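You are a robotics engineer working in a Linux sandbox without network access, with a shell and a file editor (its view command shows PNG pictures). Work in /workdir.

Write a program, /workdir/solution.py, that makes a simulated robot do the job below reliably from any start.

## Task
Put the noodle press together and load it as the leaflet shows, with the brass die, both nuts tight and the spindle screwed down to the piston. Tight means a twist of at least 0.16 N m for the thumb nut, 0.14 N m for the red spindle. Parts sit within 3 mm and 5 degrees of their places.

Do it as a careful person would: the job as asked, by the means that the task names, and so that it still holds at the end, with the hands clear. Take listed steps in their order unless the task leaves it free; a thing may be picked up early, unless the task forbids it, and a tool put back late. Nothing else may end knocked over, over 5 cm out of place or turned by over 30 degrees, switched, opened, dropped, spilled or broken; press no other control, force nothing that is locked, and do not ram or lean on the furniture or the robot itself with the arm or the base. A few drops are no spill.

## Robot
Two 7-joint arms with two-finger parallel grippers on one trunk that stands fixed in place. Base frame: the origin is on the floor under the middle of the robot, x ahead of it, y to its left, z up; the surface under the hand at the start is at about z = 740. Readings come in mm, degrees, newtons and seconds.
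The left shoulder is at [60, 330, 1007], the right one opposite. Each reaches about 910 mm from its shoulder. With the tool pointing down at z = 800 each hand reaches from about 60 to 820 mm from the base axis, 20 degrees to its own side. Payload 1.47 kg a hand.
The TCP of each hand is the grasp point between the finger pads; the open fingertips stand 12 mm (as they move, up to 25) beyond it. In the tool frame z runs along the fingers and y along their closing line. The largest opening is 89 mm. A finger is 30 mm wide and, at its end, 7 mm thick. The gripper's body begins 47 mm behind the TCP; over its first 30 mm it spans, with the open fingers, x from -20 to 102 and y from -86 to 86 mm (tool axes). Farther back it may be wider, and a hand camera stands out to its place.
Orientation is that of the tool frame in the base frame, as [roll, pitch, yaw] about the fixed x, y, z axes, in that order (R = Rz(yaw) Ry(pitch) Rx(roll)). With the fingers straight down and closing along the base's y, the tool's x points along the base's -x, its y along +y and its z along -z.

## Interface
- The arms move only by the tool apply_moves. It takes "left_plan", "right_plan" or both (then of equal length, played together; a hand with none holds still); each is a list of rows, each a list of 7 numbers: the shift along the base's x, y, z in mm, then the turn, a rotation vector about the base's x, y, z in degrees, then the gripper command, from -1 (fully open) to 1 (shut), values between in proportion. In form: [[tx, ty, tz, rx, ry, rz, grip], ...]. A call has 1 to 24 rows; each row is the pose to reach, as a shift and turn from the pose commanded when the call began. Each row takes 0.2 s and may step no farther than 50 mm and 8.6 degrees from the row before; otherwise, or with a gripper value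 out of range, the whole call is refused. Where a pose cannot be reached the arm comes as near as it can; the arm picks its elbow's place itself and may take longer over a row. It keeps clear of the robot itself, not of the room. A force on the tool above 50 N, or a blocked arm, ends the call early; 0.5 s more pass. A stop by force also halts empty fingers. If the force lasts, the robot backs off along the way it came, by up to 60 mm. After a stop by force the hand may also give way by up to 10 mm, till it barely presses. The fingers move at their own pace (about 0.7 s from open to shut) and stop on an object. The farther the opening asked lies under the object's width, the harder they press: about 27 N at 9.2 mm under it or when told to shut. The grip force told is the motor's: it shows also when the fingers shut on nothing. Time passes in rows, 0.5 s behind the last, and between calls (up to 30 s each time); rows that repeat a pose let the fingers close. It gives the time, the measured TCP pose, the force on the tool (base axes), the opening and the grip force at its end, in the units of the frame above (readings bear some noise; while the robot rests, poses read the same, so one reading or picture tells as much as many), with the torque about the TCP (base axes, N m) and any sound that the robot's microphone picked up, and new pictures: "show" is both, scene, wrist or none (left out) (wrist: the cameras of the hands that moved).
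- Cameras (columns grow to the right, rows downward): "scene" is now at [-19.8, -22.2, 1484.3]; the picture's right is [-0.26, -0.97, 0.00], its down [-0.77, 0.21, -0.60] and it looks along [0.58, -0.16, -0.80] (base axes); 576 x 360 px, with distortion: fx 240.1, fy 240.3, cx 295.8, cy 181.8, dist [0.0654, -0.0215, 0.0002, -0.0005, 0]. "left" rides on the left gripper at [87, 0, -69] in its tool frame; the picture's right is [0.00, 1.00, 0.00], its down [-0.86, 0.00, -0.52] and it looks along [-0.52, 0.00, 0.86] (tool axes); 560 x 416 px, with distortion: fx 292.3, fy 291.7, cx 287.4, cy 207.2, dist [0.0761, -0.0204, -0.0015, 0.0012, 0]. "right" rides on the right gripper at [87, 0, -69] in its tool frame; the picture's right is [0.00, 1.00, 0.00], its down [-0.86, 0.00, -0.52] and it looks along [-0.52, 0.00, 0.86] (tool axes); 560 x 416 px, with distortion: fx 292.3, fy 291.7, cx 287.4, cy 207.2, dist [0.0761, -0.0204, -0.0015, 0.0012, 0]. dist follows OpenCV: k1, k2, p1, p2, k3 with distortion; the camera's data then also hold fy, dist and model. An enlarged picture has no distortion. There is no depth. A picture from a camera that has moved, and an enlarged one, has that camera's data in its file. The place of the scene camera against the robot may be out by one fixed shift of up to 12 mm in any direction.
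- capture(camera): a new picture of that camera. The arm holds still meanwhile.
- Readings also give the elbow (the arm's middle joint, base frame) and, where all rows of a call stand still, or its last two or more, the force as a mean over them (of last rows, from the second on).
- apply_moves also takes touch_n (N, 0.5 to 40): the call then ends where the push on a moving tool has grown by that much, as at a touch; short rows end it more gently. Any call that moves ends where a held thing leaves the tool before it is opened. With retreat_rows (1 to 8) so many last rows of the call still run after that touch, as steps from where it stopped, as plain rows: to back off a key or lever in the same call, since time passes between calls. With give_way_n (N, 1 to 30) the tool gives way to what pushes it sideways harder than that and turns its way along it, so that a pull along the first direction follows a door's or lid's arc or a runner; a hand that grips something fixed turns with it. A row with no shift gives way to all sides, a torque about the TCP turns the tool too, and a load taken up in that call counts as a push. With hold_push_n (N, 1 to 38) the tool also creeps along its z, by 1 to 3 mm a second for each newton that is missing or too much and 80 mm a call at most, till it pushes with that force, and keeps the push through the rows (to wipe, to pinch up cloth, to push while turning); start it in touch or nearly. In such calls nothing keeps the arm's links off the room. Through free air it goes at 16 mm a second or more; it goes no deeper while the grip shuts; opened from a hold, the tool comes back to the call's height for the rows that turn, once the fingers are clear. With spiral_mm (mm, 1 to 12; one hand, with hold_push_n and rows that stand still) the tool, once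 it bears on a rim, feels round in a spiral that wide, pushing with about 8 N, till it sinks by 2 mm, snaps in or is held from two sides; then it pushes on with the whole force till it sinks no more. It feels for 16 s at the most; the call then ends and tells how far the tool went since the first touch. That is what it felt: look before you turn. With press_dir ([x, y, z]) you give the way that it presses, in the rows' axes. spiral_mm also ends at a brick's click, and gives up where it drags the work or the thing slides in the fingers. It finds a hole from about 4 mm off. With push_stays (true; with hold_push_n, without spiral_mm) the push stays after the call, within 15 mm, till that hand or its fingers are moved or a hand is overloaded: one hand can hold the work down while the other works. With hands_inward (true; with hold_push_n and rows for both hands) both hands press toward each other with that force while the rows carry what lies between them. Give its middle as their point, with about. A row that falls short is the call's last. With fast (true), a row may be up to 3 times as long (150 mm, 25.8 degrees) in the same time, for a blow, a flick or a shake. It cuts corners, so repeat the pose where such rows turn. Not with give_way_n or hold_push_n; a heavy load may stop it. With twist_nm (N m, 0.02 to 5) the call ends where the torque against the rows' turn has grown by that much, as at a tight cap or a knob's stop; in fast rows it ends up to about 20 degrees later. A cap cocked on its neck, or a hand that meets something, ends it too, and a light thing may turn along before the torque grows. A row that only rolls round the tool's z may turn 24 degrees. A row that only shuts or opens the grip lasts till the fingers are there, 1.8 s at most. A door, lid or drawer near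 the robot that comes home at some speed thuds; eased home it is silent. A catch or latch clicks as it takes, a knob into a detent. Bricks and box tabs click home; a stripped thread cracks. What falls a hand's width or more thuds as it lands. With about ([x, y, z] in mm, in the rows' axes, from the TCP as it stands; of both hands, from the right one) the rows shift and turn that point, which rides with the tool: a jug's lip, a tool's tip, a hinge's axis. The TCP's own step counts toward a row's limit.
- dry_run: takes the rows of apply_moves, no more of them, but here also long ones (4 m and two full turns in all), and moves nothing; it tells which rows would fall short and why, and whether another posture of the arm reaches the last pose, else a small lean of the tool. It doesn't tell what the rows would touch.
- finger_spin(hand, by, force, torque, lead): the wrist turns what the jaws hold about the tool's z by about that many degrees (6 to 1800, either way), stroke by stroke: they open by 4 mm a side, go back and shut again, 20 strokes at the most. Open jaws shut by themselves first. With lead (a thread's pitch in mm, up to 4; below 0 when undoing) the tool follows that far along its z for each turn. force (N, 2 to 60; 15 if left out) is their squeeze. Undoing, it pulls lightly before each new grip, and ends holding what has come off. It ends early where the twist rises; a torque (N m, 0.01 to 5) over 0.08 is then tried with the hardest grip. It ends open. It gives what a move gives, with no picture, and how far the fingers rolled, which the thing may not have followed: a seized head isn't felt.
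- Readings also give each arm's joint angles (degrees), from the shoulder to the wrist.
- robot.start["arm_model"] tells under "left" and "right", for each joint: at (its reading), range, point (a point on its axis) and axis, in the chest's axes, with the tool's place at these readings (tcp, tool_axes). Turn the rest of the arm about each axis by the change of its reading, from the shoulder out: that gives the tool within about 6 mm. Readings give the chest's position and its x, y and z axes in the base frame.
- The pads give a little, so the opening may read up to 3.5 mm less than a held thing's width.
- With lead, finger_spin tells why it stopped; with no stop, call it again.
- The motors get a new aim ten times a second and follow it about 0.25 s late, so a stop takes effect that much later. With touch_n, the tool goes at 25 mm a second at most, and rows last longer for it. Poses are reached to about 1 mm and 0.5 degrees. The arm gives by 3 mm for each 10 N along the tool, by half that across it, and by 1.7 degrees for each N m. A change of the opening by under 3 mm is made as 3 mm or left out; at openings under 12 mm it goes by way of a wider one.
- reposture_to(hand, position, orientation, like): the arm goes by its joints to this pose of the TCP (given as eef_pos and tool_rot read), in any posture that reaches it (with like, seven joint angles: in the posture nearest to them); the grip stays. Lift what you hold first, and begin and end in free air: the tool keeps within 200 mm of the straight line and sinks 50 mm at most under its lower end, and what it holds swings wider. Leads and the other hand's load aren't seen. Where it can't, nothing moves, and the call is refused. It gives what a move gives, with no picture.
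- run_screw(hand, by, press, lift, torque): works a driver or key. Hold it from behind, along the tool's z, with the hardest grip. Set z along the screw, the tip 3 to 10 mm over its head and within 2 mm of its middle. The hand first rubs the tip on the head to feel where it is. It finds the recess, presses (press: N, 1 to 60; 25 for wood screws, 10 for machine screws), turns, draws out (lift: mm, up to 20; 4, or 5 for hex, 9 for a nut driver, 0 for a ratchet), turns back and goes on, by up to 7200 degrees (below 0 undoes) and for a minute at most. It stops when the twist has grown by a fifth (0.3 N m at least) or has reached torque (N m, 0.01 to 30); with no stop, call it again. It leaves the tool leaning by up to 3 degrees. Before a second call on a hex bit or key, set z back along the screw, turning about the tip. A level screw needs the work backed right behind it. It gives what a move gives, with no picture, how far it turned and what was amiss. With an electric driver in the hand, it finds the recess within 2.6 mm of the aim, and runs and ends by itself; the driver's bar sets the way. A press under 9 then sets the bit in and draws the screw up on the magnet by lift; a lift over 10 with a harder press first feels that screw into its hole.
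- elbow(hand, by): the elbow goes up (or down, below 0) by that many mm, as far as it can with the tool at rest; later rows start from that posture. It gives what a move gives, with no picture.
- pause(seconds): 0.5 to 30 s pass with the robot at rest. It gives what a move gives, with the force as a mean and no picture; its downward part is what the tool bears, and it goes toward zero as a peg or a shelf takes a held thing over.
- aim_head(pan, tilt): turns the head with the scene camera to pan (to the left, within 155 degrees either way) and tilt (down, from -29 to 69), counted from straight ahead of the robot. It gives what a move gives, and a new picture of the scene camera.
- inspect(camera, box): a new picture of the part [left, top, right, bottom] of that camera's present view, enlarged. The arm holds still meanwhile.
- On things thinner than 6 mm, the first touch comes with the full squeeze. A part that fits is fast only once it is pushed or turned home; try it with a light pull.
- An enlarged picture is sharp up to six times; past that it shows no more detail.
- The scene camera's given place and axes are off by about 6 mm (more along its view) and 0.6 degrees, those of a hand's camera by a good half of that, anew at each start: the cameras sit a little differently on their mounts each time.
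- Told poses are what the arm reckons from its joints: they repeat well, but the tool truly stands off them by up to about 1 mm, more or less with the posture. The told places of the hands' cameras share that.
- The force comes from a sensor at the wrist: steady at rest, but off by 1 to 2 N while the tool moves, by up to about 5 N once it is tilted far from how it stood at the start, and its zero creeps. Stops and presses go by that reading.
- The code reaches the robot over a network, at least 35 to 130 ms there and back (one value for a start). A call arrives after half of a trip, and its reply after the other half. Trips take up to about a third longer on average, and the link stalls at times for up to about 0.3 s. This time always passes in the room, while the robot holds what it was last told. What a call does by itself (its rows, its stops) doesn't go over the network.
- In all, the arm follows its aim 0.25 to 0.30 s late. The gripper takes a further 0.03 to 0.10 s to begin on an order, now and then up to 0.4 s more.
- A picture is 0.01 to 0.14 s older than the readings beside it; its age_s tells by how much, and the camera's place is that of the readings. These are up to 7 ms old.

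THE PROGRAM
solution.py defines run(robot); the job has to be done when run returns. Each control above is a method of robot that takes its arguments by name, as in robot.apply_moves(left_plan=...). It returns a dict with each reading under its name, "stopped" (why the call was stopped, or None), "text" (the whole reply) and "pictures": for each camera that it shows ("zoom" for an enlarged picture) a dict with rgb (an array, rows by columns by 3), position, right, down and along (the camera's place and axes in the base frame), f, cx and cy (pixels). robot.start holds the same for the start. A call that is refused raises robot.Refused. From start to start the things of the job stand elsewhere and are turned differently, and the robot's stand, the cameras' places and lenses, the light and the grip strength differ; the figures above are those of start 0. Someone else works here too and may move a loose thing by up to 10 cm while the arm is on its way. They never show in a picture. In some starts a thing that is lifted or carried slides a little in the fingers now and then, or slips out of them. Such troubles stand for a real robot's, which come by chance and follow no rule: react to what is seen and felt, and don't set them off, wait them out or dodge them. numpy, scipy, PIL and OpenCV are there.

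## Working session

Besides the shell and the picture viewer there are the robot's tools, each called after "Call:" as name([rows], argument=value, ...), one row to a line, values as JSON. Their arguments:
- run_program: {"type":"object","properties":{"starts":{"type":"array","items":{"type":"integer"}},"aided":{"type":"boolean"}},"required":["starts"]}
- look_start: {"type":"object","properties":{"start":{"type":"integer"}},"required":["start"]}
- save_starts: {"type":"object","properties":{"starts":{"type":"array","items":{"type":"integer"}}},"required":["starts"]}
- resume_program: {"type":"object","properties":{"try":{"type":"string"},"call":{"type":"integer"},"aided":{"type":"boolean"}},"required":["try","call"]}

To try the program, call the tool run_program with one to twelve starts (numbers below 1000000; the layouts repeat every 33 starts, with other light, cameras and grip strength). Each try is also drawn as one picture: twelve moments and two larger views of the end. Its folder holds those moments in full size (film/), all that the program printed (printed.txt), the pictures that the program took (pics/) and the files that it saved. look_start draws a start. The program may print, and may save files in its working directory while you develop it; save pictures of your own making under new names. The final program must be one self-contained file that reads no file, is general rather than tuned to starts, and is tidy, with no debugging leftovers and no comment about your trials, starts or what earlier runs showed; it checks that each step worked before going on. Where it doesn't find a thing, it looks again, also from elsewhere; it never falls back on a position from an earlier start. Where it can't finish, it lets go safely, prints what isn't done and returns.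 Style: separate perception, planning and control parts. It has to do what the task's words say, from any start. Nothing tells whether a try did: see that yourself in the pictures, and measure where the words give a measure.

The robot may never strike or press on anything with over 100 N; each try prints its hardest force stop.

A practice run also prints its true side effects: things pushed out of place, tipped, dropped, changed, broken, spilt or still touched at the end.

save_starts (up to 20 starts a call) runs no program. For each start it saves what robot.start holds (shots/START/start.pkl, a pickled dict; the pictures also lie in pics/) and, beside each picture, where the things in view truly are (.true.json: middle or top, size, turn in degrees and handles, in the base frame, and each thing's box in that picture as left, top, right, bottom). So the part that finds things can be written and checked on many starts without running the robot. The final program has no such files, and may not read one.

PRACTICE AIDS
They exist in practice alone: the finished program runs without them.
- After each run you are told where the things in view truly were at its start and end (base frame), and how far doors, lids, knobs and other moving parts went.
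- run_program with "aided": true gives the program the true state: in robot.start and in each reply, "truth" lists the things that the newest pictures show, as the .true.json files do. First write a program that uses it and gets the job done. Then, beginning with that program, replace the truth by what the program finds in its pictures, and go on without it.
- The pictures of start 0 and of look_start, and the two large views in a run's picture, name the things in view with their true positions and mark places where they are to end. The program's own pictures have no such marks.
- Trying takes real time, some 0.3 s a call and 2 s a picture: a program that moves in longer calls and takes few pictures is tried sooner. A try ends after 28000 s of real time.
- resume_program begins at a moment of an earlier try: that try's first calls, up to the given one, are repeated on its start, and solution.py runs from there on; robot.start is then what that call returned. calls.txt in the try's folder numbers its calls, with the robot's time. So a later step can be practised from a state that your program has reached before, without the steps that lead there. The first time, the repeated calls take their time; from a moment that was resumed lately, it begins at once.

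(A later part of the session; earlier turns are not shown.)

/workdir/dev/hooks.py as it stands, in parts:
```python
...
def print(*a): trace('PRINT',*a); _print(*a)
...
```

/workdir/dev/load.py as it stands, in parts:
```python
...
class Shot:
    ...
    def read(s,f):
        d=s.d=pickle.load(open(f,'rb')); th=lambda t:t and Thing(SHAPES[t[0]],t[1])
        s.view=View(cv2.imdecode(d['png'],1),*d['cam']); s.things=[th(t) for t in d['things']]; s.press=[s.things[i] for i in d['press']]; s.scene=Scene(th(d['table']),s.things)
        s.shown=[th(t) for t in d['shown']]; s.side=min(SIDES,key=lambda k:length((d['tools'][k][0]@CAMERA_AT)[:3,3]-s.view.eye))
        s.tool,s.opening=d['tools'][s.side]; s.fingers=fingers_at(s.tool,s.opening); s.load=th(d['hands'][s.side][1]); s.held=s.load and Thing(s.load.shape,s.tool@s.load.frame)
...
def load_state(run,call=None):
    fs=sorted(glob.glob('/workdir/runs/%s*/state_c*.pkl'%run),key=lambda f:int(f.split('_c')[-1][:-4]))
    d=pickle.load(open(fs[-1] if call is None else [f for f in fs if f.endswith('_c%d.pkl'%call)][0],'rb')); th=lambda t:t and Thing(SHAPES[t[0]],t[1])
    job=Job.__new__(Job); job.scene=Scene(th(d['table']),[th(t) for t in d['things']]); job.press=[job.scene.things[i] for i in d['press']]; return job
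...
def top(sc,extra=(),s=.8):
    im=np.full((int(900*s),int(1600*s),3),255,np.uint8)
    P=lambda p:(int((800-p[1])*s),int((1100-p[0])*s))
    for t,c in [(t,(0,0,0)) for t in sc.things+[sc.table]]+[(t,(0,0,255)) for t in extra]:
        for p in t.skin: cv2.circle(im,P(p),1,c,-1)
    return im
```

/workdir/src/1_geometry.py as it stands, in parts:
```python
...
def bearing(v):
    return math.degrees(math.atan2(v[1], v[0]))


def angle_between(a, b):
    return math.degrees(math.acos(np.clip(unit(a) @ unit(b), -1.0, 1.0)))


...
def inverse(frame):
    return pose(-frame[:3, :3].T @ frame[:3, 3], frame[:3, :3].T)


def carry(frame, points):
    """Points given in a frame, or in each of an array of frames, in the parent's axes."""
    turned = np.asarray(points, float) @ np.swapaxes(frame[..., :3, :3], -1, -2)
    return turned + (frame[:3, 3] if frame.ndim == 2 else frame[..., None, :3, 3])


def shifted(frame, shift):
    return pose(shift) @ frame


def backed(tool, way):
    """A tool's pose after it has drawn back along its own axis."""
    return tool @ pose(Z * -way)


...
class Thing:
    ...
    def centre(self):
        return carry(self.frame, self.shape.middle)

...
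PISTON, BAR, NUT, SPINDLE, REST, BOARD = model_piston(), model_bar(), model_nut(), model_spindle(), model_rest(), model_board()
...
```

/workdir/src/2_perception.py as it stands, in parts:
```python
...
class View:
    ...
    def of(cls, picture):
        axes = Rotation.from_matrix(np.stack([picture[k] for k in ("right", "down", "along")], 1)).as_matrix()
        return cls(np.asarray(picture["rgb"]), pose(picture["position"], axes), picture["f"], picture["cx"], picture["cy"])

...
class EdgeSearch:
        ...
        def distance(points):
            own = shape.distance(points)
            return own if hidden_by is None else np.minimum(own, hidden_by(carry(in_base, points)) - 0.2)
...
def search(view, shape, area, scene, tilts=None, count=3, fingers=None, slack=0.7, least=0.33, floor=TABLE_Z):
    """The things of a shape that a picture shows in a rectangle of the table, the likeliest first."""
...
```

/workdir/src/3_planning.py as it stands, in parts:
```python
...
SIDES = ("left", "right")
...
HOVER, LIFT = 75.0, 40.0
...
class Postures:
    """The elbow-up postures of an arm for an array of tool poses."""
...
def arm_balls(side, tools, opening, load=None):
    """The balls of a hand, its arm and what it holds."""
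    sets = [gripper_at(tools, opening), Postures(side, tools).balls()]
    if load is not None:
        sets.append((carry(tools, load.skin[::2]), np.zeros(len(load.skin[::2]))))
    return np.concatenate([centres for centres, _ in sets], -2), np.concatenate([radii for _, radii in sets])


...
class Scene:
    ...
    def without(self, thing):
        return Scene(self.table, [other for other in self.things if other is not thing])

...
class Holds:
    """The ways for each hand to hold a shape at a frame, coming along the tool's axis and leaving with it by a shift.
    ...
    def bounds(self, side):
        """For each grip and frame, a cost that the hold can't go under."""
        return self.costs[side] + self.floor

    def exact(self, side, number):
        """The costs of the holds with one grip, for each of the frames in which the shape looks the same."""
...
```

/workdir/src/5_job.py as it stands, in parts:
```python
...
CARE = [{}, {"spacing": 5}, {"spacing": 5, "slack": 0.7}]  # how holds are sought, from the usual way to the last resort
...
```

```bash
cd /workdir && cat dev/hooks.py dev/x1.py dev/x3.py dev/x6.py dev/mk.py dev/ed.py dev/load.py; ls runs | tail -15
```

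```text
# ---- development hooks ----
import os,time,pickle,base64,traceback,zlib
np.set_printoptions(precision=2,suppress=True,linewidth=200)
_D={'n':0,'rig':None}
def _f(a):
    if isinstance(a,(float,np.floating)): return '%.2f'%a
    return str(a).replace('np.float64','').replace('array','')
def trace(*a):
    r=_D['rig']
    with open('log.txt','a') as f: _print('[%d %.0fs]'%(_D.get('calls',0),r.readings['t'] if r else 0),*map(_f,a),file=f)
_print=print
def print(*a): trace('PRINT',*a); _print(*a)
def show(view,things,tag,hidden_by=None):
    im=((view.rgb/255.)**.8*255).astype(np.uint8)[...,::-1].copy()
    for t in things:
        h=hidden_by
        if h is not None and getattr(h,'__name__','')=='before': h=h(t)
        s=EdgeSearch(view,t.shape,inverse(view.camera)@t.frame,1,h)
        if len(s.points):
            for p in s.start: cv2.circle(im,tuple(np.round(p*16).astype(int)),10,(0,255,0),-1,cv2.LINE_AA,4)
    if _D.get('last_truth') and tag in('look','placed','thread','load'):
        for t in things:
            c=[q for q in _D['last_truth'] if t.shape.name.split()[-1] in q['name'] and 'board' not in q['name'] and 'rest' not in q['name']]
            if c: q=min(c,key=lambda q:length(t.centre-q['centre'])); trace('      err',t.centre-q['centre'])
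    if _D.get('job') and _D['job'].scene:
        j=_D['job']; pickle.dump(dict(state(j),truth=_D.get('last_truth'),png=cv2.imencode('.png',view.rgb)[1],cam=(view.camera,view.f,*view.centre),shown=[(t.shape.name,t.frame) for t in things],tools={s:(h.tool,h.opening) for s,h in j.hands.items()}),open('v%03d_%s.pkl'%(_D['n']+1,tag),'wb'))
    _D['n']+=1; cv2.putText(im,'%d %s c%d'%(_D['n'],tag,_D.get('calls',0)),(4,14),0,.5,(0,255,255)); cv2.imwrite('v%03d_%s.jpg'%(_D['n'],tag),im)
_call=Rig.call
def _logged(self,name,**k):
    _D['rig']=self; r=_call(self,name,**k); _D['calls']=_D.get('calls',0)+1
    if r.get('stopped') and 'asked' not in r['stopped']: trace('STOP',name,r['stopped'])
    if _D.get('joints',1) and name in('apply_moves','reposture_to','elbow'):
        for s,h in self.hands.items():
            if s+'_plan' in k or k.get('hand')==s:
                P=Postures(s,h.tool); dv=h.joints-P.readings
                if np.abs(dv).max()>_D.get('joints',30): trace('   J',s[0],np.round(stance_of(s,h.tool)),'q',np.round(h.joints),'nat',np.round(P.readings),'elbow',np.round(h._reading('elbow')),np.round(P.elbow))
    if name=='inspect' and r.get('truth'): _D['last_truth']=r['truth']
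    return r
Rig.call=_logged
SHAPES={s.name:s for s in ON_TABLE+[LEAFLET,TABLE]}
def state(job):
    th=lambda t:(t.shape.name,t.frame)
    st=dict(table=th(job.scene.table),things=[th(t) for t in job.scene.things],press=[job.scene.things.index(t) for t in job.press],head=job.rig.head_error,pending=job.pending and job.scene.things.index(job.pending),last_seen=job.last_seen,
        hands={s:(h.asked,h.load and th(h.load),h.camera_error) for s,h in job.hands.items()},calls=_D.get('calls',0),
        lens={c:dict(f=p['f'],cx=p['cx'],cy=p['cy'],shape=np.shape(p['rgb'])) for c,p in job.rig.robot.start['pictures'].items()})
    return st
def dump(job,tag):
    if not job.scene: return
    pickle.dump(state(job),open('state_c%d.pkl'%_D.get('calls',0),'wb')); trace('== step',tag)
_init=Job.__init__
def _init2(self,robot): _init(self,robot); _D['job']=self
Job.__init__=_init2
def restore(job,st):
    th=lambda t:Thing(SHAPES[t[0]],t[1])
    job.scene=Scene(th(st['table']),[th(t) for t in st['things']]); job.press=[job.scene.things[i] for i in st['press']]; job.rig.head_error=st['head']
    for s,(a,l,e) in st['hands'].items(): h=job.hands[s]; h.asked=a; h.load=l and th(l); h.camera_error=e
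    job.rig.robot.start['pictures']={c:dict(p,rgb=np.zeros(p['shape'],np.uint8)) for c,p in st['lens'].items()}
    job.pending=st.get('pending') and job.scene.things[st['pending']]; job.last_seen=st.get('last_seen')
    _D['calls']=st['calls']; job.rig.aim_head()
_run=run
def run(robot):
    t0=time.time()
    try: _run(robot)
    except Exception: print(traceback.format_exc()[-700:])
    print('real %.0f cpu %.0f'%(time.time()-t0,time.process_time()))
def run(robot):
    job=Job(robot); restore(job,STATE)
    try: job.complete()
    except Trouble as t: trace('GAVE UP',t)
    except Exception: traceback.print_exc()
def run(robot):
    job=Job(robot); restore(job,STATE)
    try: job.persist(job.install,STEPS[len(job.press)-1])
    except Trouble as t: trace('GAVE UP',t)
    except Exception: traceback.print_exc()
import sys,glob,base64
s=''.join(open(f).read() for f in sorted(glob.glob('/workdir/src/[0-9]_*.py')))+open('/workdir/dev/hooks.py').read()
if len(sys.argv)>2: s+='\nSTATE=pickle.loads(base64.b64decode(%r))\n'%base64.b64encode(open(sys.argv[2],'rb').read()).decode()
s+=open(sys.argv[1]).read()
compile(s,'solution.py','exec'); open('/workdir/solution.py','w').write(s)
class Ed:
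    def __init__(s,p): s.p='/workdir/'+p; s.s=open(s.p).read()
    def __enter__(s): return s
    def __exit__(s,t,*a):
        if t is None: open(s.p,'w').write(s.s)
    def r(s,a,b):
        assert a in s.s,a
        s.s=s.s.replace(a,b)
    def span(s,a,b,new):
        i=s.s.index(a); j=s.s.index(b,i) if b else len(s.s); s.s=s.s[:i]+new+s.s[j:]
import glob,pickle,sys,time,os
for f in sorted(glob.glob('/workdir/src/[0-9]_*.py')): exec(compile(open(f).read(),f,'exec'))
np.set_printoptions(precision=2,suppress=True,linewidth=170)
sys.path.insert(0,'/workdir/dev')
from rect import tile
NAMES={'noodle press stand':STAND,'noodle dish':DISH,'wooden cradle':CRADLE,'brass die':DIE,'slotted steel die':STEEL_DIE,'steel barrel':BARREL,'rice dough':DOUGH,'piston':PISTON,'cross bar':BAR,'thumb nut':NUT,'red spindle':SPINDLE,'spindle rest':REST,'dough board':BOARD}
def truth_thing(t):
    sh=NAMES[t['name']]; c=t['centre']
    return Thing(sh,pose((c[0],c[1],t['foot_top_z'][0]),rotation(Z*t['yaw'])))
def overlay(view,things,scale=1,hidden_by=None,gamma=.75,col=(0,255,0)):
    im=cv2.resize(((view.rgb/255.)**gamma*255).astype(np.uint8)[...,::-1],None,fx=scale,fy=scale,interpolation=cv2.INTER_CUBIC).copy()
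    for t in things:
        s=EdgeSearch(view,t.shape,inverse(view.camera)@t.frame,1,hidden_by)
        if len(s.points):
            for p in s.start: cv2.circle(im,tuple(np.round(((p+.5)*scale-.5)*16).astype(int)),14,col,-1,cv2.LINE_AA,4)
    return im
SHAPES={s.name:s for s in ON_TABLE+[LEAFLET,TABLE]}
class Shot:
    def __init__(s,run,n):
        s.read(sorted(glob.glob('/workdir/runs/%s*/v%03d_*.pkl'%(run,n)),key=lambda f:len(f.split('/')[3]))[0])
    def read(s,f):
        d=s.d=pickle.load(open(f,'rb')); th=lambda t:t and Thing(SHAPES[t[0]],t[1])
        s.view=View(cv2.imdecode(d['png'],1),*d['cam']); s.things=[th(t) for t in d['things']]; s.press=[s.things[i] for i in d['press']]; s.scene=Scene(th(d['table']),s.things)
        s.shown=[th(t) for t in d['shown']]; s.side=min(SIDES,key=lambda k:length((d['tools'][k][0]@CAMERA_AT)[:3,3]-s.view.eye))
        s.tool,s.opening=d['tools'][s.side]; s.fingers=fingers_at(s.tool,s.opening); s.load=th(d['hands'][s.side][1]); s.held=s.load and Thing(s.load.shape,s.tool@s.load.frame)
def save(ims,cols=2): cv2.imwrite('/tmp/a.png',tile(ims,cols))
def rectify(view,frame,z,x0,x1,y0,y1,s=14):
    xs=np.arange(x0,x1,1/s); ys=np.arange(y0,y1,1/s); P=np.stack(np.broadcast_arrays(xs[None],ys[:,None],z),-1).astype(float)
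    px=view.project(carry(frame,P)).astype(np.float32); im=cv2.remap(((view.rgb/255.)**.8*255).astype(np.uint8)[...,::-1],px[...,0],px[...,1],cv2.INTER_CUBIC)
    for x in range(int(np.ceil(x0)),int(x1)):
        for y in range(int(np.ceil(y0)),int(y1)):
            if x%2==0 and y%2==0: cv2.circle(im,(int((x-x0)*s),int((y-y0)*s)),2 if x%10==0 and y%10==0 else 1,(0,255,0) if x%10 or y%10 else (0,0,255),-1)
    return im
import json
def zoom_views(run,first,count):
    fs=sorted(glob.glob('/workdir/runs/%s*/pics/*_zoom.json'%run))[first:first+count]
    return [View.of(dict(json.load(open(f)),rgb=cv2.imread(f[:-4]+'png')[...,::-1].copy())) for f in fs]
def load_state(run,call=None):
    fs=sorted(glob.glob('/workdir/runs/%s*/state_c*.pkl'%run),key=lambda f:int(f.split('_c')[-1][:-4]))
    d=pickle.load(open(fs[-1] if call is None else [f for f in fs if f.endswith('_c%d.pkl'%call)][0],'rb')); th=lambda t:t and Thing(SHAPES[t[0]],t[1])
    job=Job.__new__(Job); job.scene=Scene(th(d['table']),[th(t) for t in d['things']]); job.press=[job.scene.things[i] for i in d['press']]; return job
trace=show=lambda *a:0
def last_shot(run,call):
    fs=sorted(glob.glob('/workdir/runs/%s/v*.pkl'%run)); best=None
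    for f in fs:
        if pickle.load(open(f,'rb'))['calls']<=call: best=int(f.split('/v')[-1][:3])
    return Shot(run,best)
def job_of(s):
    job=Job.__new__(Job); job.scene=s.scene; job.press=s.press; return job
def top(sc,extra=(),s=.8):
    im=np.full((int(900*s),int(1600*s),3),255,np.uint8)
    P=lambda p:(int((800-p[1])*s),int((1100-p[0])*s))
    for t,c in [(t,(0,0,0)) for t in sc.things+[sc.table]]+[(t,(0,0,255)) for t in extra]:
        for p in t.skin: cv2.circle(im,P(p),1,c,-1)
    return im
031_start14
032_start14
033_start5
034_start14
034_start34
034_start38
034_start42
034_start43
034_start45
034_start46
034_start48
034_start5
034_start51
034_start52
034_start9
```

```bash
cd /workdir && grep -v " J " runs/034_start9/log.txt | awk -F'[][ ]' '$2>=235' | cut -c1-190 | head -70; cat dev/sim.py; cat dev/g8.py
```

```text
[235 435s] placed piston [-0.2  -0.98  1.13] 0.04 0.81
[235 435s]       err [ 0.51 -1.34 -0.05]
[235 435s] == step 6
[235 435s] plans cross bar [('Carry', (7.9), 'left', (0, 22, 180))]
[238 446s] look cross bar (([-1.08,  0.28,  0.14]), 0.61, 1.65, 0.54, 0.0)
[238 446s]       err [ 0.87  0.48 -0.56]
[243 454s] closed cross bar 28.00 27.8 push [ 0.1 -0.3  0. ]
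[245 456s]       err [ 0.83 -0.14  0.15]
[245 456s] load [ 0.52 -0.4   0.3 ] [-0.01 -1.35 -0.13] 0.76 depth 9.00
[247 462s]       err [0.17 0.06 0.24]
[247 462s] load [0.1  0.11 0.31] [0.04 0.24 0.08] 0.76 depth 10.00
[248 462s] press [ 0.75  1.93 -0.15] -0.30 0.44
[252 468s] lower left 27.47
[253 470s]    ease 26.30 [-0.   -0.01 -0.  ] [-0.01 -0.01  0.  ]
[254 471s]    ease 25.90 [-0.31 -0.21  2.3 ] [ 0.22 -0.04  0.02]
[255 472s]    ease 23.80 [ 0.29 -0.31  2.5 ] [ 0.15 -0.   -0.02]
[256 473s]    ease 21.90 [ 0.4  -0.71  2.5 ] [ 0.18  0.01 -0.02]
[257 474s]    ease 20.50 [-0.2   1.29  2.  ] [ 0.16 -0.05  0.03]
[259 476s] lower left 16.67
[260 477s]    ease 16.70 [-0.71  0.4   4.2 ] [ 0.04 -0.05  0.04]
[261 478s]    ease 16.70 [-1.31  0.4   7.2 ] [0.06 0.   0.02]
[262 479s]    ease 16.70 [-1.41  0.5   6.9 ] [ 0.05 -0.02  0.04]
[263 480s]    ease 16.70 [-1.21  0.8   8.  ] [ 0.02  0.02 -0.2 ]
[265 482s]       err [ 0.28  0.55 -1.04]
[265 482s] load [-0.55  0.19  0.39] [ 0.02 -7.37  0.04] 0.73 depth 10.00
[265 482s] inserted 16.16
[277 496s] PRINT setback: the cross bar has caught on one side
[277 496s] == step 6
[282 501s]       err [-0.08  0.61 -1.46]
[282 501s] load [-0.15 -0.25  0.17] [ 0.18 -0.07 -0.29] 0.71 depth 8.00
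[283 503s] STOP apply_moves stopped in row 5 (left hand): the held thing left the tool; the commanded pose is now the measured one
[283 503s] PRINT setback: the cross bar slipped in the left hand
[283 503s] == step 6
[287 507s] lost cross bar at [655.1  150.53 977.18]
[292 514s]    suspect [619.74 158.99 775.92] 0.34 1.47 (180, 0.61, 1.71, 0.78)
[292 514s] plans cross bar [('Relay', (87.4), 'right', (1, -120, 180)), ('Handover', (28.1), 'right', (1, -120, 180))]
[296 537s] look up there cross bar [ 3.54 -0.64  1.03] 0.43
[296 537s]       err [-46.31  -9.78 -94.97]
[296 537s] look cross bar (([ -6.41, -12.13,   5.54]), 0.24, 1.38, 0.7, 90.0)
[296 537s]       err [-56.26 -21.26 -90.47]
[298 537s]    suspect [619.8  130.12 776.3 ] 0.30 1.43 (90, 0.25, 1.38, 0.7)
[299 537s]    suspect [627.48 192.51 776.22] 0.31 1.11 (180, 0.32, 1.16, 0.44)
[299 537s] PRINT setback: the cross bar isn't where it was seen
[299 537s] == step 6
[304 554s]    suspect [805.39 297.13 753.84] 0.46 1.32 None
[305 554s]    suspect [490.21 340.61 754.16] 0.21 1.19 (180, 0.3, 1.1, 0.01)
[306 554s]    suspect [620.78 169.38 775.69] 0.24 1.14 (180, 0.32, 1.35, 0.6)
[316 573s]    suspect [618.87 158.55 776.12] 0.30 1.30 (180, 0.38, 1.44, 0.77)
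[317 573s]    suspect [718.   127.78 839.83] 0.24 0.97 (90, 0.3, 1.24, 0.33)
[321 588s] look up there cross bar [-0.95 -0.41 -0.63] 0.60
[321 588s]       err [-48.36   8.66 -96.4 ]
[321 588s] drags []
[321 588s] PRINT setback: no hand can bring the cross bar to its place
[321 588s] == step 6
[325 603s]    suspect [492.77 368.91 753.94] 0.22 1.26 (90, 0.2, 1.29, 0.29)
[335 620s]    suspect [618.85 158.89 775.91] 0.33 1.29 (180, 0.36, 1.45, 0.75)
[336 620s]    suspect [720.31 125.91 839.88] 0.27 0.98 (90, 0.34, 1.23, 0.32)
[339 634s] look up there cross bar [-1.1  -0.52 -0.8 ] 0.60
[339 634s]       err [-48.59   8.64 -96.46]
[339 634s] drags []
[339 634s] PRINT setback: no hand can bring the cross bar to its place
[339 634s] == step 6
[343 648s]    suspect [491.44 359.87 753.84] 0.21 1.22 (90, 0.19, 1.16, 0.3)
[353 666s]    suspect [618.26 152.06 775.81] 0.32 1.29 (180, 0.32, 1.45, 0.78)
[354 666s]    suspect [721.73 130.43 840.13] 0.27 1.02 (90, 0.31, 1.18, 0.32)
[357 673s]    suspect [628.91 180.35 748.71] 0.54 1.74 (180, 0.5, 1.81, 0.74)
[358 673s]    suspect [619.63 161.03 775.8 ] 0.36 1.52 (180, 0.44, 1.66, 0.74)
[359 673s]    suspect [473.96 241.61 754.18] 0.20 1.23 (180, 0.29, 1.06, 0.01)
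[362 688s] look cross bar None
[368 700s]    suspect [719.67 155.37 748.48] 0.47 1.61 (0, 0.47, 1.63, 0.55)
"""Offline planning test: kinematic robot, perfect perception. usage: sim.py seed0 seed1 [v]"""
exec(open('/workdir/dev/load.py').read())
import traceback
L=pickle.load(open('/workdir/dev/layouts.pkl','rb'))
LOG=[]
def trace(*a): LOG.append(' '.join(str(x) for x in a).replace('np.float64',''))
dump=lambda *a:0
_p=print
def print(*a): LOG.append('PRINT '+' '.join(map(str,a)))
def layout(seed):
    r=np.random.default_rng(seed)
    while True:
        a,b=(seed,seed) if seed<20 else r.integers(20,size=2)
        M=L[b][0]@inverse(L[a][0]); M[2,3]=0
        T=[Thing(SHAPES[n],M@f) for n,f in L[a][1]]; sc=Scene(Thing(TABLE,L[b][0]),T)
        if seed>=20:
            for t in T:
                if t.shape in PINCHES:
                    for _ in range(20):
                        sh=np.append(r.uniform(-1,1,2)*(70 if r.random()<.2 else 15),0); n=Thing(t.shape,shifted(turned_about(t.frame,t.centre,Z*r.uniform(-180,180)),sh))
                        if min(min(o.distance(n.skin).min(),n.distance(o.skin).min()) for o in T if o is not t)>14 and sc.on_table(n.skin,10): t.frame=n.frame; break
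        if max(min(length(t.centre-s) for s in SHOULDERS.values()) for t in T if t.shape in PINCHES)<908: return sc
class Fake:
    class Refused(Exception): pass
    def __init__(s):
        s.T={k:tool_of(k,PARKED[k]) for k in SIDES}; s.o={k:89. for k in SIDES}; s.w={k:0 for k in SIDES}; s.t=0; s.start=s.read()
    def read(s):
        r={'t':s.t,'stopped':None}
        for k in SIDES:
            P=Postures(k,s.T[k])
            r.update({k+'_eef_pos':s.T[k][:3,3],k+'_tool_rot':Rotation.from_matrix(s.T[k][:3,:3]).as_euler('xyz',degrees=True),k+'_grip_width':max(s.o[k],s.w[k]),k+'_gripper_force':20.*(s.w[k]>s.o[k]),
                k+'_joint angles':P.readings,k+'_elbow':P.elbow,k+'_ft_force':[0,0,0],k+'_torque':[0,0,0]})
        return r
    def apply_moves(s,**a):
        for k in SIDES:
            if k+'_plan' in a:
                o=s.T[k]
                for row in a[k+'_plan']:
                    n=pose(o[:3,3]+row[:3],rotation(row[3:6])@o[:3,:3]); d=inverse(s.T[k])@n
                    assert length(d[:3,3])<=50 and length(rotation_vector(d[:3,:3]))<=8.6,'step'
                    if Postures(k,n).reach>646: trace('OVERREACH',k,Postures(k,n).reach)
                    s.T[k]=n; s.o[k]=(1-row[6])*44.5; s.t+=.2
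                    if s.o[k]>s.w[k]+1: s.w[k]=0
        s.t+=.6
        return s.read()
Hand.picture=lambda *a:None
_close=Hand.close_on
def close_on(h,shape,tool,width):
    h.straight(tool); h.rig.robot.w[h.side]=width; h.rig.robot.o[h.side]=0; h.set_opening(width-4.5 if shape is DOUGH else 0)
Hand.close_on=close_on
Hand.screw=lambda *a:0.3
Hand.feel_down=lambda h,z,*a:h.straight(shifted(h.tool,Z*(z-h.tool[2,3]))) or True
fit_thing=lambda v,t,*a,**k:Thing(t.shape,t.frame,1)
best_fit=lambda v,s,f,*a,**k:Thing(s,f[0],1)
class Sim(Job):
    def look_for(s,hand,thing): return True
    def measure_load(s,*a): return 0
    def measure_press(s,*a): pass
    def confirm(s,*a): pass
    def find(s,*a): s.last_seen=None
    def forget(s,t): pass
    def insert(s,hand,step): hand.straight(shifted(hand.tool,Z*(s.seat_of(step,step.fall)[2,3]-hand.held.frame[2,3])))
def go(seed):
    LOG.clear(); job=Sim(Fake()); job.scene=layout(seed); job.press=job.scene.of(STAND); t0=time.time(); res='ok'
    try: job.complete(); job.park(*job.hands.values())
    except Trouble as t: res='FAIL %s'%t
    except Exception: res='CRASH '+traceback.format_exc()[-600:]
    return job,res,time.time()-t0
if __name__=='__main__':
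  for seed in (range(int(sys.argv[1]),int(sys.argv[2])) if sys.argv[1].isdigit() else eval(sys.argv[1])):
    job,res,dt=go(seed)
    sb=collections.Counter(l[15:] for l in LOG if 'setback' in l)
    _p(seed,res,'cpu %.0f t %.0f'%(dt,job.rig.robot.t),'wind',sum('winding' in l for l in LOG),'over',sum('OVERR' in l for l in LOG),dict(sb),
       ('stand',job.stand.centre[:2].round(),round(bearing(job.stand.frame[:3,0])),[(t.shape.name,t.centre[:2].round(),round(bearing(t.frame[:3,0]))) for t in job.scene.things if t not in job.press and t.shape.name in res]) if res!='ok' else '',flush=True)
    if sys.argv[-1]=='v': _p('\n'.join(l[:200] for l in LOG))
import sys; sys.argv=['x']; __name__='x'
exec(open('/workdir/dev/sim.py').read())
job=load_state('034_start42',79); sc=job.scene
nut=max(sc.of(NUT),key=lambda t:t.centre[0]); F=job.stand.frame
for d in (45,80,120,160):
  for ax in (X,-X,Y,-Y):
    job.stand.frame=F@pose(ax*d); r=[]
    for care in CARE:
        w=best_carries([Holds(sc,NUT,nut.frame,Z*LIFT,[nut],**care)]); r.append(w and round(w[0].cost,1))
    _p(d,(F[:3,:3]@ax).round(),r,'room',sc.gaps(job.stand.skin,0.,[job.stand])[1:].min().round())
for seed in (105,113,121):
    job=Sim(Fake()); job.scene=sc=layout(seed); job.press=sc.of(STAND); F=job.stand.frame
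    for ax in (0*X,X,-X,Y,-Y):
        job.stand.frame=F@pose(ax*44); r=[]
        for care in CARE:
            w=best_carries(list(job.holds_for(sc,sc.of(CRADLE)[0],STEPS[1],care))[1:]); r.append(w and round(w[0].cost,1))
        _p(seed,job.stand.centre.round(),r)
L=pickle.load(open('/workdir/dev/layouts.pkl','rb'))
_p([(k,*[int(v) for v in f[:2,3]],round(bearing(f[:3,0]))) for k in range(20) for n,f in L[k][1] if n=='stand'])
```

```bash
cd /workdir && python3 - <<'E'
import glob,re
for f in sorted(glob.glob('runs/0[23]*_start*/log.txt')):
    L=[l for l in open(f) if ' J ' not in l]
    step=None; out=[]
    for l in L:
        m=re.search(r'== step (\d+)',l)
        if m: step=int(m.group(1))
        if step in (1,6) and re.search(r'\] (press |lower left|   ease|inserted|   spiral)',l):
            s=l.split('] ',1)[1].strip()
            out.append((step,s))
    for st in (1,6):
        o=[s for k,s in out if k==st]
        if any(s.startswith('lower left') and float(s.split()[2])>3 for s in o):
            print(f.split('/')[1],st,' | '.join(re.sub(r'\s+',' ',s) for s in o[:6])[:330])
E
```

```text
025_start7 6 press [ 0.75 0.18 -0.17] -0.74 0.51 | lower left 27.68 | ease 26.00 [0.01 0.09 0.2 ] [ 0.02 0.02 -0. ] | ease 25.50 [ 0.11 -0.43 2.9 ] [0.21 0.1 0.01] | ease 22.70 [ 0.31 -0.73 2.9 ] [0.22 0.13 0.01] | ease 21.10 [ 0.41 -0.63 3.3 ] [0.23 0.11 0.01]
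026_start10 1 press [0.55 1.32 1.1 ] 0.64 0.56 | lower left 110.37 | ease 108.10 [0.2 0.7 0.1] [-0.01 -0.02 0.06] | lower left -0.33 | inserted -0.16 | press [-0.08 0.05 -0.15] -0.00 0.57
026_start13 1 press [0.32 1.01 0.56] -0.36 0.46 | lower left 137.16 | ease 135.90 [-0.1 -0.1 0. ] [ 0.03 -0.03 -0.01] | ease 135.20 [ 0.31 -0.1 2.7 ] [ 0.03 0.16 -0. ] | ease 133.30 [ 0.81 -0.4 4.3 ] [0.05 0.3 0.01] | ease 132.40 [ 0.61 -0.1 4.7 ] [0.05 0.33 0.01]
026_start16 6 press [0.54 0.46 0.77] -0.58 0.46 | lower left 27.04 | ease 26.70 [ 0.2 -0.81 3.3 ] [ 0.23 -0. 0.01] | ease 24.80 [ 0.6 -1.12 3.6 ] [ 0.26 0.03 -0.01] | ease 23.00 [ 0.8 -1.31 3.5 ] [0.28 0.04 0.01] | ease 21.50 [-0.6 1.08 5.2 ] [0.32 0.04 0.02]
026_start18 1 press [ 0.04 -0.04 1.5 ] -0.46 0.53 | lower left 79.84 | ease 77.00 [ 0.7 -0. 0. ] [ 0.01 -0.02 -0.04] | lower left -0.26 | inserted -0.40 | press [0.17 0.09 0.11] 0.02 0.53
026_start18 6 press [ 0.44 -1.06 -1.31] 0.49 0.51 | lower left 27.31 | ease 27.20 [0.6 0.2 1. ] [-0.1 0.04 0.01] | ease 25.60 [0.5 0.51 3. ] [-0.2 0.04 0. ] | ease 23.60 [0.5 0.61 3.1 ] [-0.2 0.03 0.01] | ease 21.90 [0.8 0.51 3.7 ] [-0.19 0.06 0.02]
026_start5 1 press [ 0.28 -0. 0.2 ] -0.23 0.57 | lower left 110.55 | ease 109.60 [-0.3 0.6 0.1] [-0.09 -0.05 -0.01] | ease 107.40 [-0.3 0.4 0.5] [-0.06 -0.05 -0. ] | lower left 0.45 | inserted 0.73
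026_start9 1 press [1.24 0.47 1.05] 0.11 0.56 | lower left 108.55 | ease 107.30 [ 0. -0.2 0.4] [ 0.04 0.02 -0.01] | ease 105.90 [ 0.3 -0.5 0.5] [ 0.06 0.05 -0.01] | lower left 43.25 | ease 41.80 [-0.4 -0.5 0.1] [ 0.08 -0.05 -0.02]
027_start0 1 press [-0.19 0.13 -0.6 ] -0.05 0.60 | lower left 109.63 | ease 108.10 [-0.4 -0.1 0.2] [ 0.06 -0.06 0.03] | ease 106.40 [-0.2 -0.1 0.1] [ 0.05 -0.04 0.02] | lower left 0.13 | inserted 0.44
027_start14 6 press [ 0.11 -0.07 -0.16] 0.35 0.56 | lower left 26.64 | ease 24.70 [-0.2 -0.4 -0.4] [ 0.04 0.02 -0.04] | ease 23.10 [-0.2 -0.5 -0.2] [ 0.03 -0.01 -0.01] | lower left 0.24 | inserted -0.19
027_start19 1 press [0.52 0.39 0.54] 0.31 0.58 | lower left 105.26 | ease 104.00 [0.7 2.2 0.3] [ 0.16 -0.04 -0.05] | ease 101.20 [0.41 0.6 0.2 ] [ 0.1 -0.07 -0.07] | lower left -0.44 | inserted -0.80
027_start19 6 press [-0.13 -0.21 0.49] -0.26 0.55 | lower left 25.60 | ease 23.20 [-0.2 2.19 0.2 ] [ 0.08 0.06 -0.01] | lower left -0.10 | inserted 0.06 | press [ 0.24 0.03 -0.92] -0.09 0.55
027_start2 1 press [-0.28 0.65 0.96] -0.10 0.54 | lower left 91.77 | ease 90.10 [ 0.2 -0. 0.2] [-0.01 -0.04 -0.03] | ease 88.40 [ 0.5 -0.4 -0.2] [ 0.02 0.01 -0.01] | lower left 2.77 | ease 1.70 [ 0.29 -0.09 2.4 ] [-0.16 -0.07 -0.02]
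027_start39 1 press [-0.57 0.3 -1.15] 0.04 0.69 | lower left 111.31 | ease 111.00 [-0.7 0.3 1.7] [ 0.08 -0.06 0.05] | ease 110.80 [-1.8 1.69 4.4 ] [ 0.23 -0.05 0.03] | ease 107.20 [-0. 2.3 -1. ] [0.04 0. 0.08] | lower left 99.91
027_start4 1 press [-0.01 -0.11 -0.94] 0.32 0.54 | lower left 109.71 | ease 107.40 [-0.1 0.1 -0. ] [ 0.02 0.02 -0.02] | lower left -0.89 | inserted 0.19 | press [-0.17 -0.4 0.18] 0.03 0.56
027_start40 6 press [-0.61 -0.17 0.36] -0.17 0.47 | lower left 6.66 | ease 5.40 [-0.3 0.1 0.5] [ 0.05 -0.03 -0.02] | ease 3.50 [-0.1 0. 0.3] [ 0.01 -0.01 -0.01] | lower left -0.54 | inserted -0.33
027_start41 1 press [-0.56 -0.33 -0.86] 0.95 0.68 | lower left 109.98 | ease 108.00 [ 0. -0.2 0.2] [ 0.03 -0. 0. ] | ease 106.50 [0.2 0.1 0.3] [-0.01 0.03 0. ] | lower left 0.08 | inserted 0.77
027_start41 6 press [-0.38 0.3 0.01] 0.01 0.56 | lower left 26.05 | ease 24.40 [-0.29 -0.1 0.1 ] [0.01 0.02 0.02] | ease 22.90 [-0.39 -0.1 -0. ] [-0. -0.02 0.02] | lower left 0.25 | inserted 0.11
034_start45 1 press [-0.56 0.12 0.63] 0.12 0.59 | lower left 108.82 | ease 108.00 [-0.8 -0.2 0.8] [ 0.04 -0.02 -0.02] | ease 105.20 [-0.2 -0. -0.2] [ 0.02 0.01 -0.03] | lower left 0.12 | inserted 0.32
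034_start5 1 press [ 0.36 0.25 -0.28] -0.13 0.58 | lower left 5.00 | ease 4.70 [-1.31 0. 3.3 ] [ 0.08 -0.05 -0.04] | ease 4.60 [-2.71 0.2 6.7 ] [ 0.14 -0.08 -0.02] | ease 4.60 [-2.01 0.2 7.9 ] [ 0.16 -0.11 -0.01] | ease 4.60 [-1.91 0.4 8. ] [ 0.13 -0.12 -0.02]
034_start52 6 press [ 0.86 -1.56 -0.45] -0.50 0.50 | lower left 27.60 | ease 27.20 [-1. 0.49 2.1 ] [0.19 0.02 0.05] | ease 24.60 [-0.3 0.4 0.1] [-0.06 -0.04 0. ] | lower left 1.90 | ease 1.40 [-0.8 0.71 3. ] [-0.18 0.01 -0. ]
034_start9 6 press [ 0.75 1.93 -0.15] -0.30 0.44 | lower left 27.47 | ease 26.30 [-0. -0.01 -0. ] [-0.01 -0.01 0. ] | ease 25.90 [-0.31 -0.21 2.3 ] [ 0.22 -0.04 0.02] | ease 23.80 [ 0.29 -0.31 2.5 ] [ 0.15 -0. -0.02] | ease 21.90 [ 0.4 -0.71 2.5 ] [ 0.18 0.01 -0.02]
```

```bash
cd /workdir && grep -v " J " runs/034_start45/log.txt | grep -E "stroke |creep|PRINT|closed thumb" | awk '{ if ($3=="creep") printf "%s:%s ", $4, $NF; else print "\n" $0 }' | grep -v '^$' | cut -c1-420 | head -30; grep -v " J " runs/034_start5/log.txt | grep -B9 "doesn't catch" | cut -c1-150; grep -h "tight at" runs/03*/log.txt runs/027*/log.txt | awk '{print $(NF-2)}' | sort | uniq -c | tr '\n' ' '; cat dev/endstate.py | head -20; ls runs/034_start9 | grep -v -E "^v[0-9]|^state"
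```

```text
[206 359s] closed thumb nut 30.00 21.3 push [ 0.  0. -0.]
[241 410s] closed thumb nut 29.20 21.1 push [0.6 0.8 0.3]
[244 417s]    stroke 180 z 979.50 [-0.7  2.3  0.1] twist -0.01
[252 434s]    stroke 180 z 979.20 [-1.5  3.6  1.9] twist 0.04
[260 451s]    stroke 180 z 977.80 [0.4 0.6 2.6] twist -0.00
[268 468s]    stroke 180 z 977.40 [ 0.1  0.7 -0.2] twist 0.01
[276 486s]    stroke 180 z 977.00 [ 3.8 -0.6  2.2] twist 0.04
[284 503s]    stroke 180 z 975.90 [-0.2  0.7  3. ] twist 0.03
[292 520s]    stroke 180 z 975.50 [0.2 0.3 3.5] twist 0.05
[300 537s]    stroke 180 z 974.10 [ 0.3  0.6 -0.2] twist -0.02
[308 554s]    stroke 180 z 972.80 [-2.8  1.5  1.9] twist 0.02
[316 571s]    stroke 180 z 973.30 [ 0.3 -0.5  0.1] twist -0.04
[324 588s]    stroke 180 z 972.50 [ 3.7 -0.4  1.7] twist 0.03
[332 604s]    stroke 118 z 972.70 [0.16 0.26 0.  ] twist -0.12
120:0.18 122:0.20 123:0.30 
[338 611s] PRINT the thumb nut is tight at 0.30 N m
[348 626s] closed thumb nut 30.00 20.9 push [-0.1  0.2  0.1]
[384 685s] closed thumb nut 29.20 20.8 push [-1.   1.7  0.4]
[387 690s]    stroke 90 z 981.80 [-2.3 -0.6  2. ] twist 0.00
[395 703s]    stroke 90 z 981.20 [ 0.5 -0.1  0.4] twist -0.00
[403 715s]    stroke 90 z 980.60 [ 0.5 -0.1  2.5] twist 0.01
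[411 728s]    stroke 90 z 981.40 [ 0.7 -0.2  3.2] twist 0.04
[419 740s]    stroke 90 z 979.80 [0.9 0.4 0.3] twist -0.02
[427 753s]    stroke 90 z 979.50 [1.2 0.3 2.9] twist -0.04
[435 766s]    stroke 90 z 979.50 [ 0.7 -0.1  2.7] twist -0.02
[443 779s]    stroke 90 z 979.50 [0.5 0.2 0.3] twist -0.03
[451 792s]    stroke 90 z 978.70 [-2.8  1.7  1.6] twist 0.00
[459 805s]    stroke 90 z 978.60 [0.3 0.  0.3] twist -0.04
[467 818s]    stroke 90 z 977.60 [-2.4  0.9  2. ] twist -0.01
[475 830s]    stroke 90 z 977.80 [ 0.4 -0.4  2.5] twist 0.01
[570 1021s]       err [ 0.58 -0.73  0.76]
[570 1021s] load [-1.17  0.17 -1.  ] [ 47.47  -0.96 -28.36] 0.77 depth 12.00
[570 1021s] inserted 1.98
[572 1025s]    first turn 30 999.70 [0.81 1.76 5.79] -0.14
[574 1027s]    pull 999.80 [0.21 1.77 3.39]
[575 1028s]    pull 999.80 [0.41 2.97 3.19]
[576 1029s]    pull 999.90 [0.81 3.77 1.7 ]
[577 1030s]    pull 1000.00 [ 1.31  4.28 -0.2 ]
[578 1031s]    pull 1000.00 [ 1.71  4.58 -1.1 ]
[590 1045s] PRINT setback: the spindle doesn't catch its thread
      5 0.28      12 0.29       7 0.30       3 0.31       5 0.32       5 0.33       2 0.34       2 0.35       1 0.36       2 0.37       2 0.38       1 0.39       1 0.41       1 0.42       2 0.43       1 0.44       2 0.50       1 0.52       1 0.53       2 0.54       1 0.56       1 0.58 import glob,pickle,sys,numpy as np
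np.set_printoptions(precision=1,suppress=True)
for d in sorted(sum([glob.glob('/workdir/runs/%s*'%a) for a in sys.argv[1:]],[])):
    fs=sorted(glob.glob(d+'/v*.pkl')); last={}
    for f in fs:
        for q in pickle.load(open(f,'rb'))['truth'] or []:
            last[q['name']+(str(int(q['centre'][0]+q['centre'][1]>sum(last['noodle press stand']['centre'][:2]))) if 'nut' in q['name'] and 'noodle press stand' in last else '')]=q
    if not last: continue
    s=np.array(last['noodle press stand']['centre']); out=[]
    for n in('noodle dish','wooden cradle','brass die','steel barrel','rice dough','piston','cross bar','red spindle'):
        if n in last:
            v=np.array(last[n]['centre'])-s
            if np.hypot(*v[:2])<20: out.append('%s %.1f(%.1f)'%(n.split()[-1][:4],np.hypot(*v[:2]),last[n]['centre'][2]))
    print(d.split('/')[-1].ljust(12),' '.join(out))
print(last['steel barrel'])
calls.txt
film
film.png
log.txt
pics
printed.txt
solution.py
```

```bash
cd /workdir && grep -v " J " runs/034_start45/log.txt | awk -F'[][ ]' '$2>=540' | grep -E "stroke |creep|PRINT|closed thumb|strokes" | awk '{ if ($3=="creep") printf "%s:%s ", $4, $NF; else print "\n" $0 }' | grep -v '^$' | cut -c1-520 | head -24; cat runs/034_start45/printed.txt | cut -c1-400 | tail -12; python3 - <<'E'
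import glob,pickle
for run in ('034_start9','026_start13','026_start16'):
  last=None
  for f in sorted(glob.glob('/workdir/runs/%s/v*.pkl'%run)):
    for q in pickle.load(open(f,'rb'))['truth'] or []:
        if q['name']=='noodle press stand' and (q['centre'],q['yaw'])!=last: last=(q['centre'],q['yaw']); print(run,f[-16:],last)
print(q)
E
```

```text
[547 945s]    stroke 90 z 974.40 [ 1.2  0.7 -0. ] twist -0.06
[555 958s]    stroke 90 z 974.20 [-2.6  2.7  1.3] twist -0.07
[563 971s]    stroke 90 z 974.60 [-1.2 -0.7  2.2] twist -0.11
[571 984s]    stroke 90 z 974.30 [2.1 0.4 0.2] twist -0.12
[579 995s]    stroke 28 z 973.90 [-0.31  1.05  0.19] twist -0.01
30:0.20 31:0.21 32:0.16 34:0.13 36:0.12 38:0.05 
[587 1004s]    stroke 90 z 974.00 [ 1.7  -0.8  -0.01] twist 0.07
[595 1018s]    stroke 89 z 974.40 [ 1.59 -0.09  0.1 ] twist 0.05
[603 1033s]    stroke 89 z 974.10 [ 0.89  0.01 -0.31] twist -0.08
[611 1043s]    stroke 1 z 974.30 [-0.39  0.61 -0.3 ] twist 0.13
3:0.21 4:0.18 6:0.16 8:0.08 10:0.12 12:0.12 14:0.11 16:0.06 
[621 1056s]    stroke 90 z 973.80 [ 2.2  -0.29  0.2 ] twist 0.06
[629 1067s]    stroke 1 z 974.50 [2.8  0.01 0.09] twist 0.06
3:0.24 4:0.24 5:0.23 6:0.21 7:0.22 8:0.15 10:0.20 11:0.14 13:0.17 15:0.09 17:0.11 19:0.09 21:0.07 
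[644 1085s]    stroke 90 z 974.30 [0.19 0.31 0.5 ] twist -0.10
[652 1095s]    stroke 1 z 974.60 [1.8  0.31 0.2 ] twist 0.06
3:0.23 4:0.23 5:0.22 6:0.18 8:0.15 10:0.08 12:0.11 14:0.11 16:0.06 
[663 1109s]    stroke 90 z 974.30 [ 2.8  -3.09  0.59] twist 0.06
[671 1122s]    stroke 90 z 973.60 [-0.7 -0.5  0.8] twist 0.04
[678 1134s] PRINT setback: the thumb nut turns without coming tight
[678 1134s] strokes left (0, -37, 0) 90 11.20 travel 0.00
[687 1145s] closed thumb nut 29.20 20.3 push [-0.8  1.2 -0.2]
[690 1150s]    stroke 90 z 974.00 [ 2.6 -1.3  0.1] twist 0.15
92:0.19 93:0.19 94:0.18 96:0.12 98:0.01 
the thumb nut is tight at 0.30 N m
setback: the thumb nut turns without coming tight
the thumb nut is tight at 0.29 N m
setback: the spindle has caught on one side
the spindle is tight at 0.39 N m
the press is put together and loaded
real 4438 cpu 121
034_start9 t9/v001_head.pkl ([680.0, 150.0, 847.0], 91.0)
034_start9 /v065_search.pkl ([666.0, 145.0, 847.0], 83.0)
026_start13 13/v001_head.pkl ([438.0, -93.0, 847.0], -174.0)
026_start13 3/v081_press.pkl ([437.0, -93.0, 847.0], -174.0)
026_start16 16/v001_head.pkl ([534.0, 25.0, 847.0], -87.0)
{'name': 'noodle press leaflet', 'centre': [796.0, 295.0, 873.0], 'size': [420.0, 193.0, 265.0], 'yaw': -86.0, 'tilt': 0, 'foot_top_z': [740.0, 1005.0]}
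```

```bash
cd /workdir && export OMP_NUM_THREADS=1 && cat > dev/g9.py <<'E'
exec(open('/workdir/dev/load.py').read())
job=load_state('034_start42',79); sc=job.scene
nut=max(sc.of(NUT),key=lambda t:t.centre[0]); st=job.stand
print(nut.centre,st.frame[:3,3],bearing(st.frame[:3,0]))
H=Holds(sc.without(st),NUT,nut.frame,Z*LIFT,[nut],**CARE[-1])
rows=[]
for side in SIDES:
  for n in np.flatnonzero(np.isfinite(H.bounds(side).min(1))):
    c=H.exact(side,n)
    for k in np.flatnonzero(np.isfinite(c)):
        T=H.tools[n,k]; ts=np.array([backed(T,w) for w in (0,35,75)]+[shifted(T,Z*40)])
        ce,ra=arm_balls(side,ts,44); g=st.distance(ce)-ra
        i,j=np.unravel_index(g.argmin(),g.shape)
        rows.append((g.min(),g[0].min(),g[3].min(),side,H.grips[n].family,round(c[k],1),round(angle_between(T[:3,2],-Z)),round(bearing(T[:3,2])),i,carry(inverse(ts[i]),ce[i,j]).round(),ra[j],round(float(Postures(side,T).reach))))
rows.sort(key=lambda r:-r[0]); print(len(rows))
for r in rows[:8]: print(*[round(x,1) if isinstance(x,float) else x for x in r])
rows.sort(key=lambda r:-r[1])
for r in rows[:5]: print(*[round(x,1) if isinstance(x,float) else x for x in r])
cv2.imwrite('/tmp/a.png',top(sc))
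E
python3 dev/g9.py
```

```text
[861.65  93.7  748.45] [679.46 149.77 740.  ] 91.20632899811181
398
-2.9 -2.9 7.0 left (0, -30, 0) 5.3 30 -15 0 [ -76.   -4. -247.] 70.0 631
-2.9 -2.9 7.0 left (0, 30, 180) 5.3 30 -15 0 [ -76.   -4. -247.] 70.0 631
-3.1 -3.1 7.0 left (0, -30, 0) 4.7 30 -15 0 [ -76.   -3. -247.] 70.0 638
-3.1 -3.1 7.0 left (0, 30, 180) 4.7 30 -15 0 [ -76.   -3. -247.] 70.0 638
-3.4 -3.4 6.4 left (0, -30, 0) 5.1 30 -15 0 [ -76.   -3. -247.] 70.0 639
-3.4 -3.4 6.4 left (0, 30, 180) 5.1 30 -15 0 [ -76.   -3. -247.] 70.0 639
-3.8 -3.8 6.0 left (0, -30, 0) 5.6 30 -15 0 [ -76.   -3. -247.] 70.0 640
-3.8 -3.8 6.0 left (0, 30, 180) 5.6 30 -15 0 [ -76.   -3. -247.] 70.0 640
-2.9 -2.9 7.0 left (0, -30, 0) 5.3 30 -15 0 [ -76.   -4. -247.] 70.0 631
-2.9 -2.9 7.0 left (0, 30, 180) 5.3 30 -15 0 [ -76.   -4. -247.] 70.0 631
-3.1 -3.1 7.0 left (0, -30, 0) 4.7 30 -15 0 [ -76.   -3. -247.] 70.0 638
-3.1 -3.1 7.0 left (0, 30, 180) 4.7 30 -15 0 [ -76.   -3. -247.] 70.0 638
-3.4 -3.4 6.4 left (0, -30, 0) 5.1 30 -15 0 [ -76.   -3. -247.] 70.0 639
```

View /tmp/a.png

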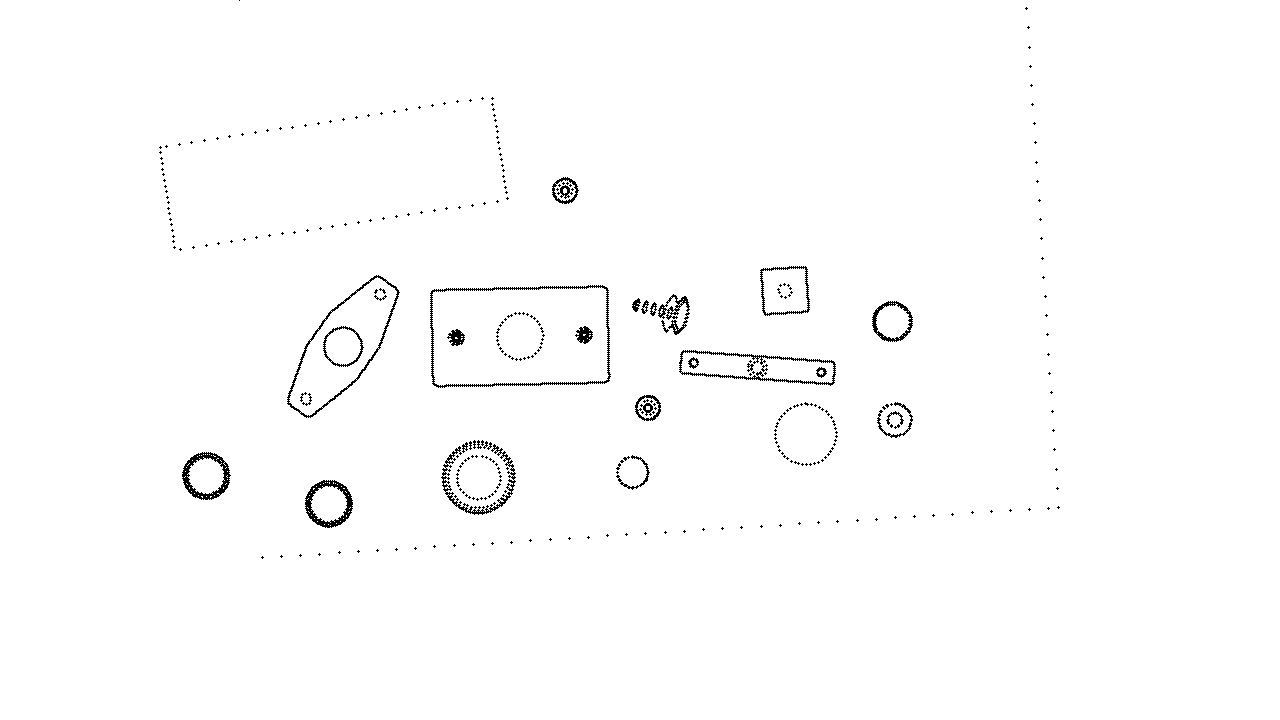

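```bash
cd /workdir && export OMP_NUM_THREADS=1 && ls shots | tr '\n' ' '; ls runs/034_start9/film | head -20 | tr '\n' ' '; python3 - <<'E'
import pickle,numpy as np,cv2
d=pickle.load(open('/workdir/shots/0/start.pkl','rb'))
print(d['arm_model']['left'])
im=cv2.imread('/workdir/runs/034_start9/film.png'); print(im.shape)
cv2.imwrite('/tmp/a.png',cv2.resize(np.asarray(d['pictures']['scene']['rgb'])[...,::-1],None,fx=2,fy=2,interpolation=cv2.INTER_CUBIC))
E
```

```text
0 1 10 11 12 13 14 15 16 17 18 19 2 3 4 5 6 7 8 9 00_0s.png 01_38s.png 02_72s.png 03_143s.png 04_191s.png 05_268s.png 06_330s.png 07_462s.png 08_573s.png 09_797s.png 10_939s.png 11_1106s.png {'at': [35.66, -9.51, 4.26, 111.3, 0.73, 78.17, -140.25], 'range': [[-175.0, 175.0], [-116.0, 118.0], [-175.0, 175.0], [-3.0, 181.0], [-175.0, 175.0], [-95.0, 178.0], [-175.0, 175.0]], 'point': [[60.0, 330.0, 0.0], [60.0, 330.0, 0.0], [20.7, 358.2, 289.0], [60.3, 325.0, 297.6], [329.8, 99.9, 303.4], [329.8, 99.9, 303.4], [388.3, 51.3, 206.4]], 'axis': [[0.0, 0.0, -1.0], [0.583, 0.8125, 0.0], [0.1343, -0.0964, -0.9862], [0.6409, 0.7675, 0.0123], [-0.7529, 0.6254, 0.2047], [0.6389, 0.7693, -0.0002], [-0.0001, 0.0003, 1.0]], 'slides': [False, False, False, False, False, False, False], 'tcp': [388.3, 51.2, 56.6], 'tool_axes': [[-1.0, -0.0007, -0.0001], [-0.0007, 1.0, -0.0003], [0.0001, -0.0003, -1.0]]}
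(1000, 1280, 3)
```

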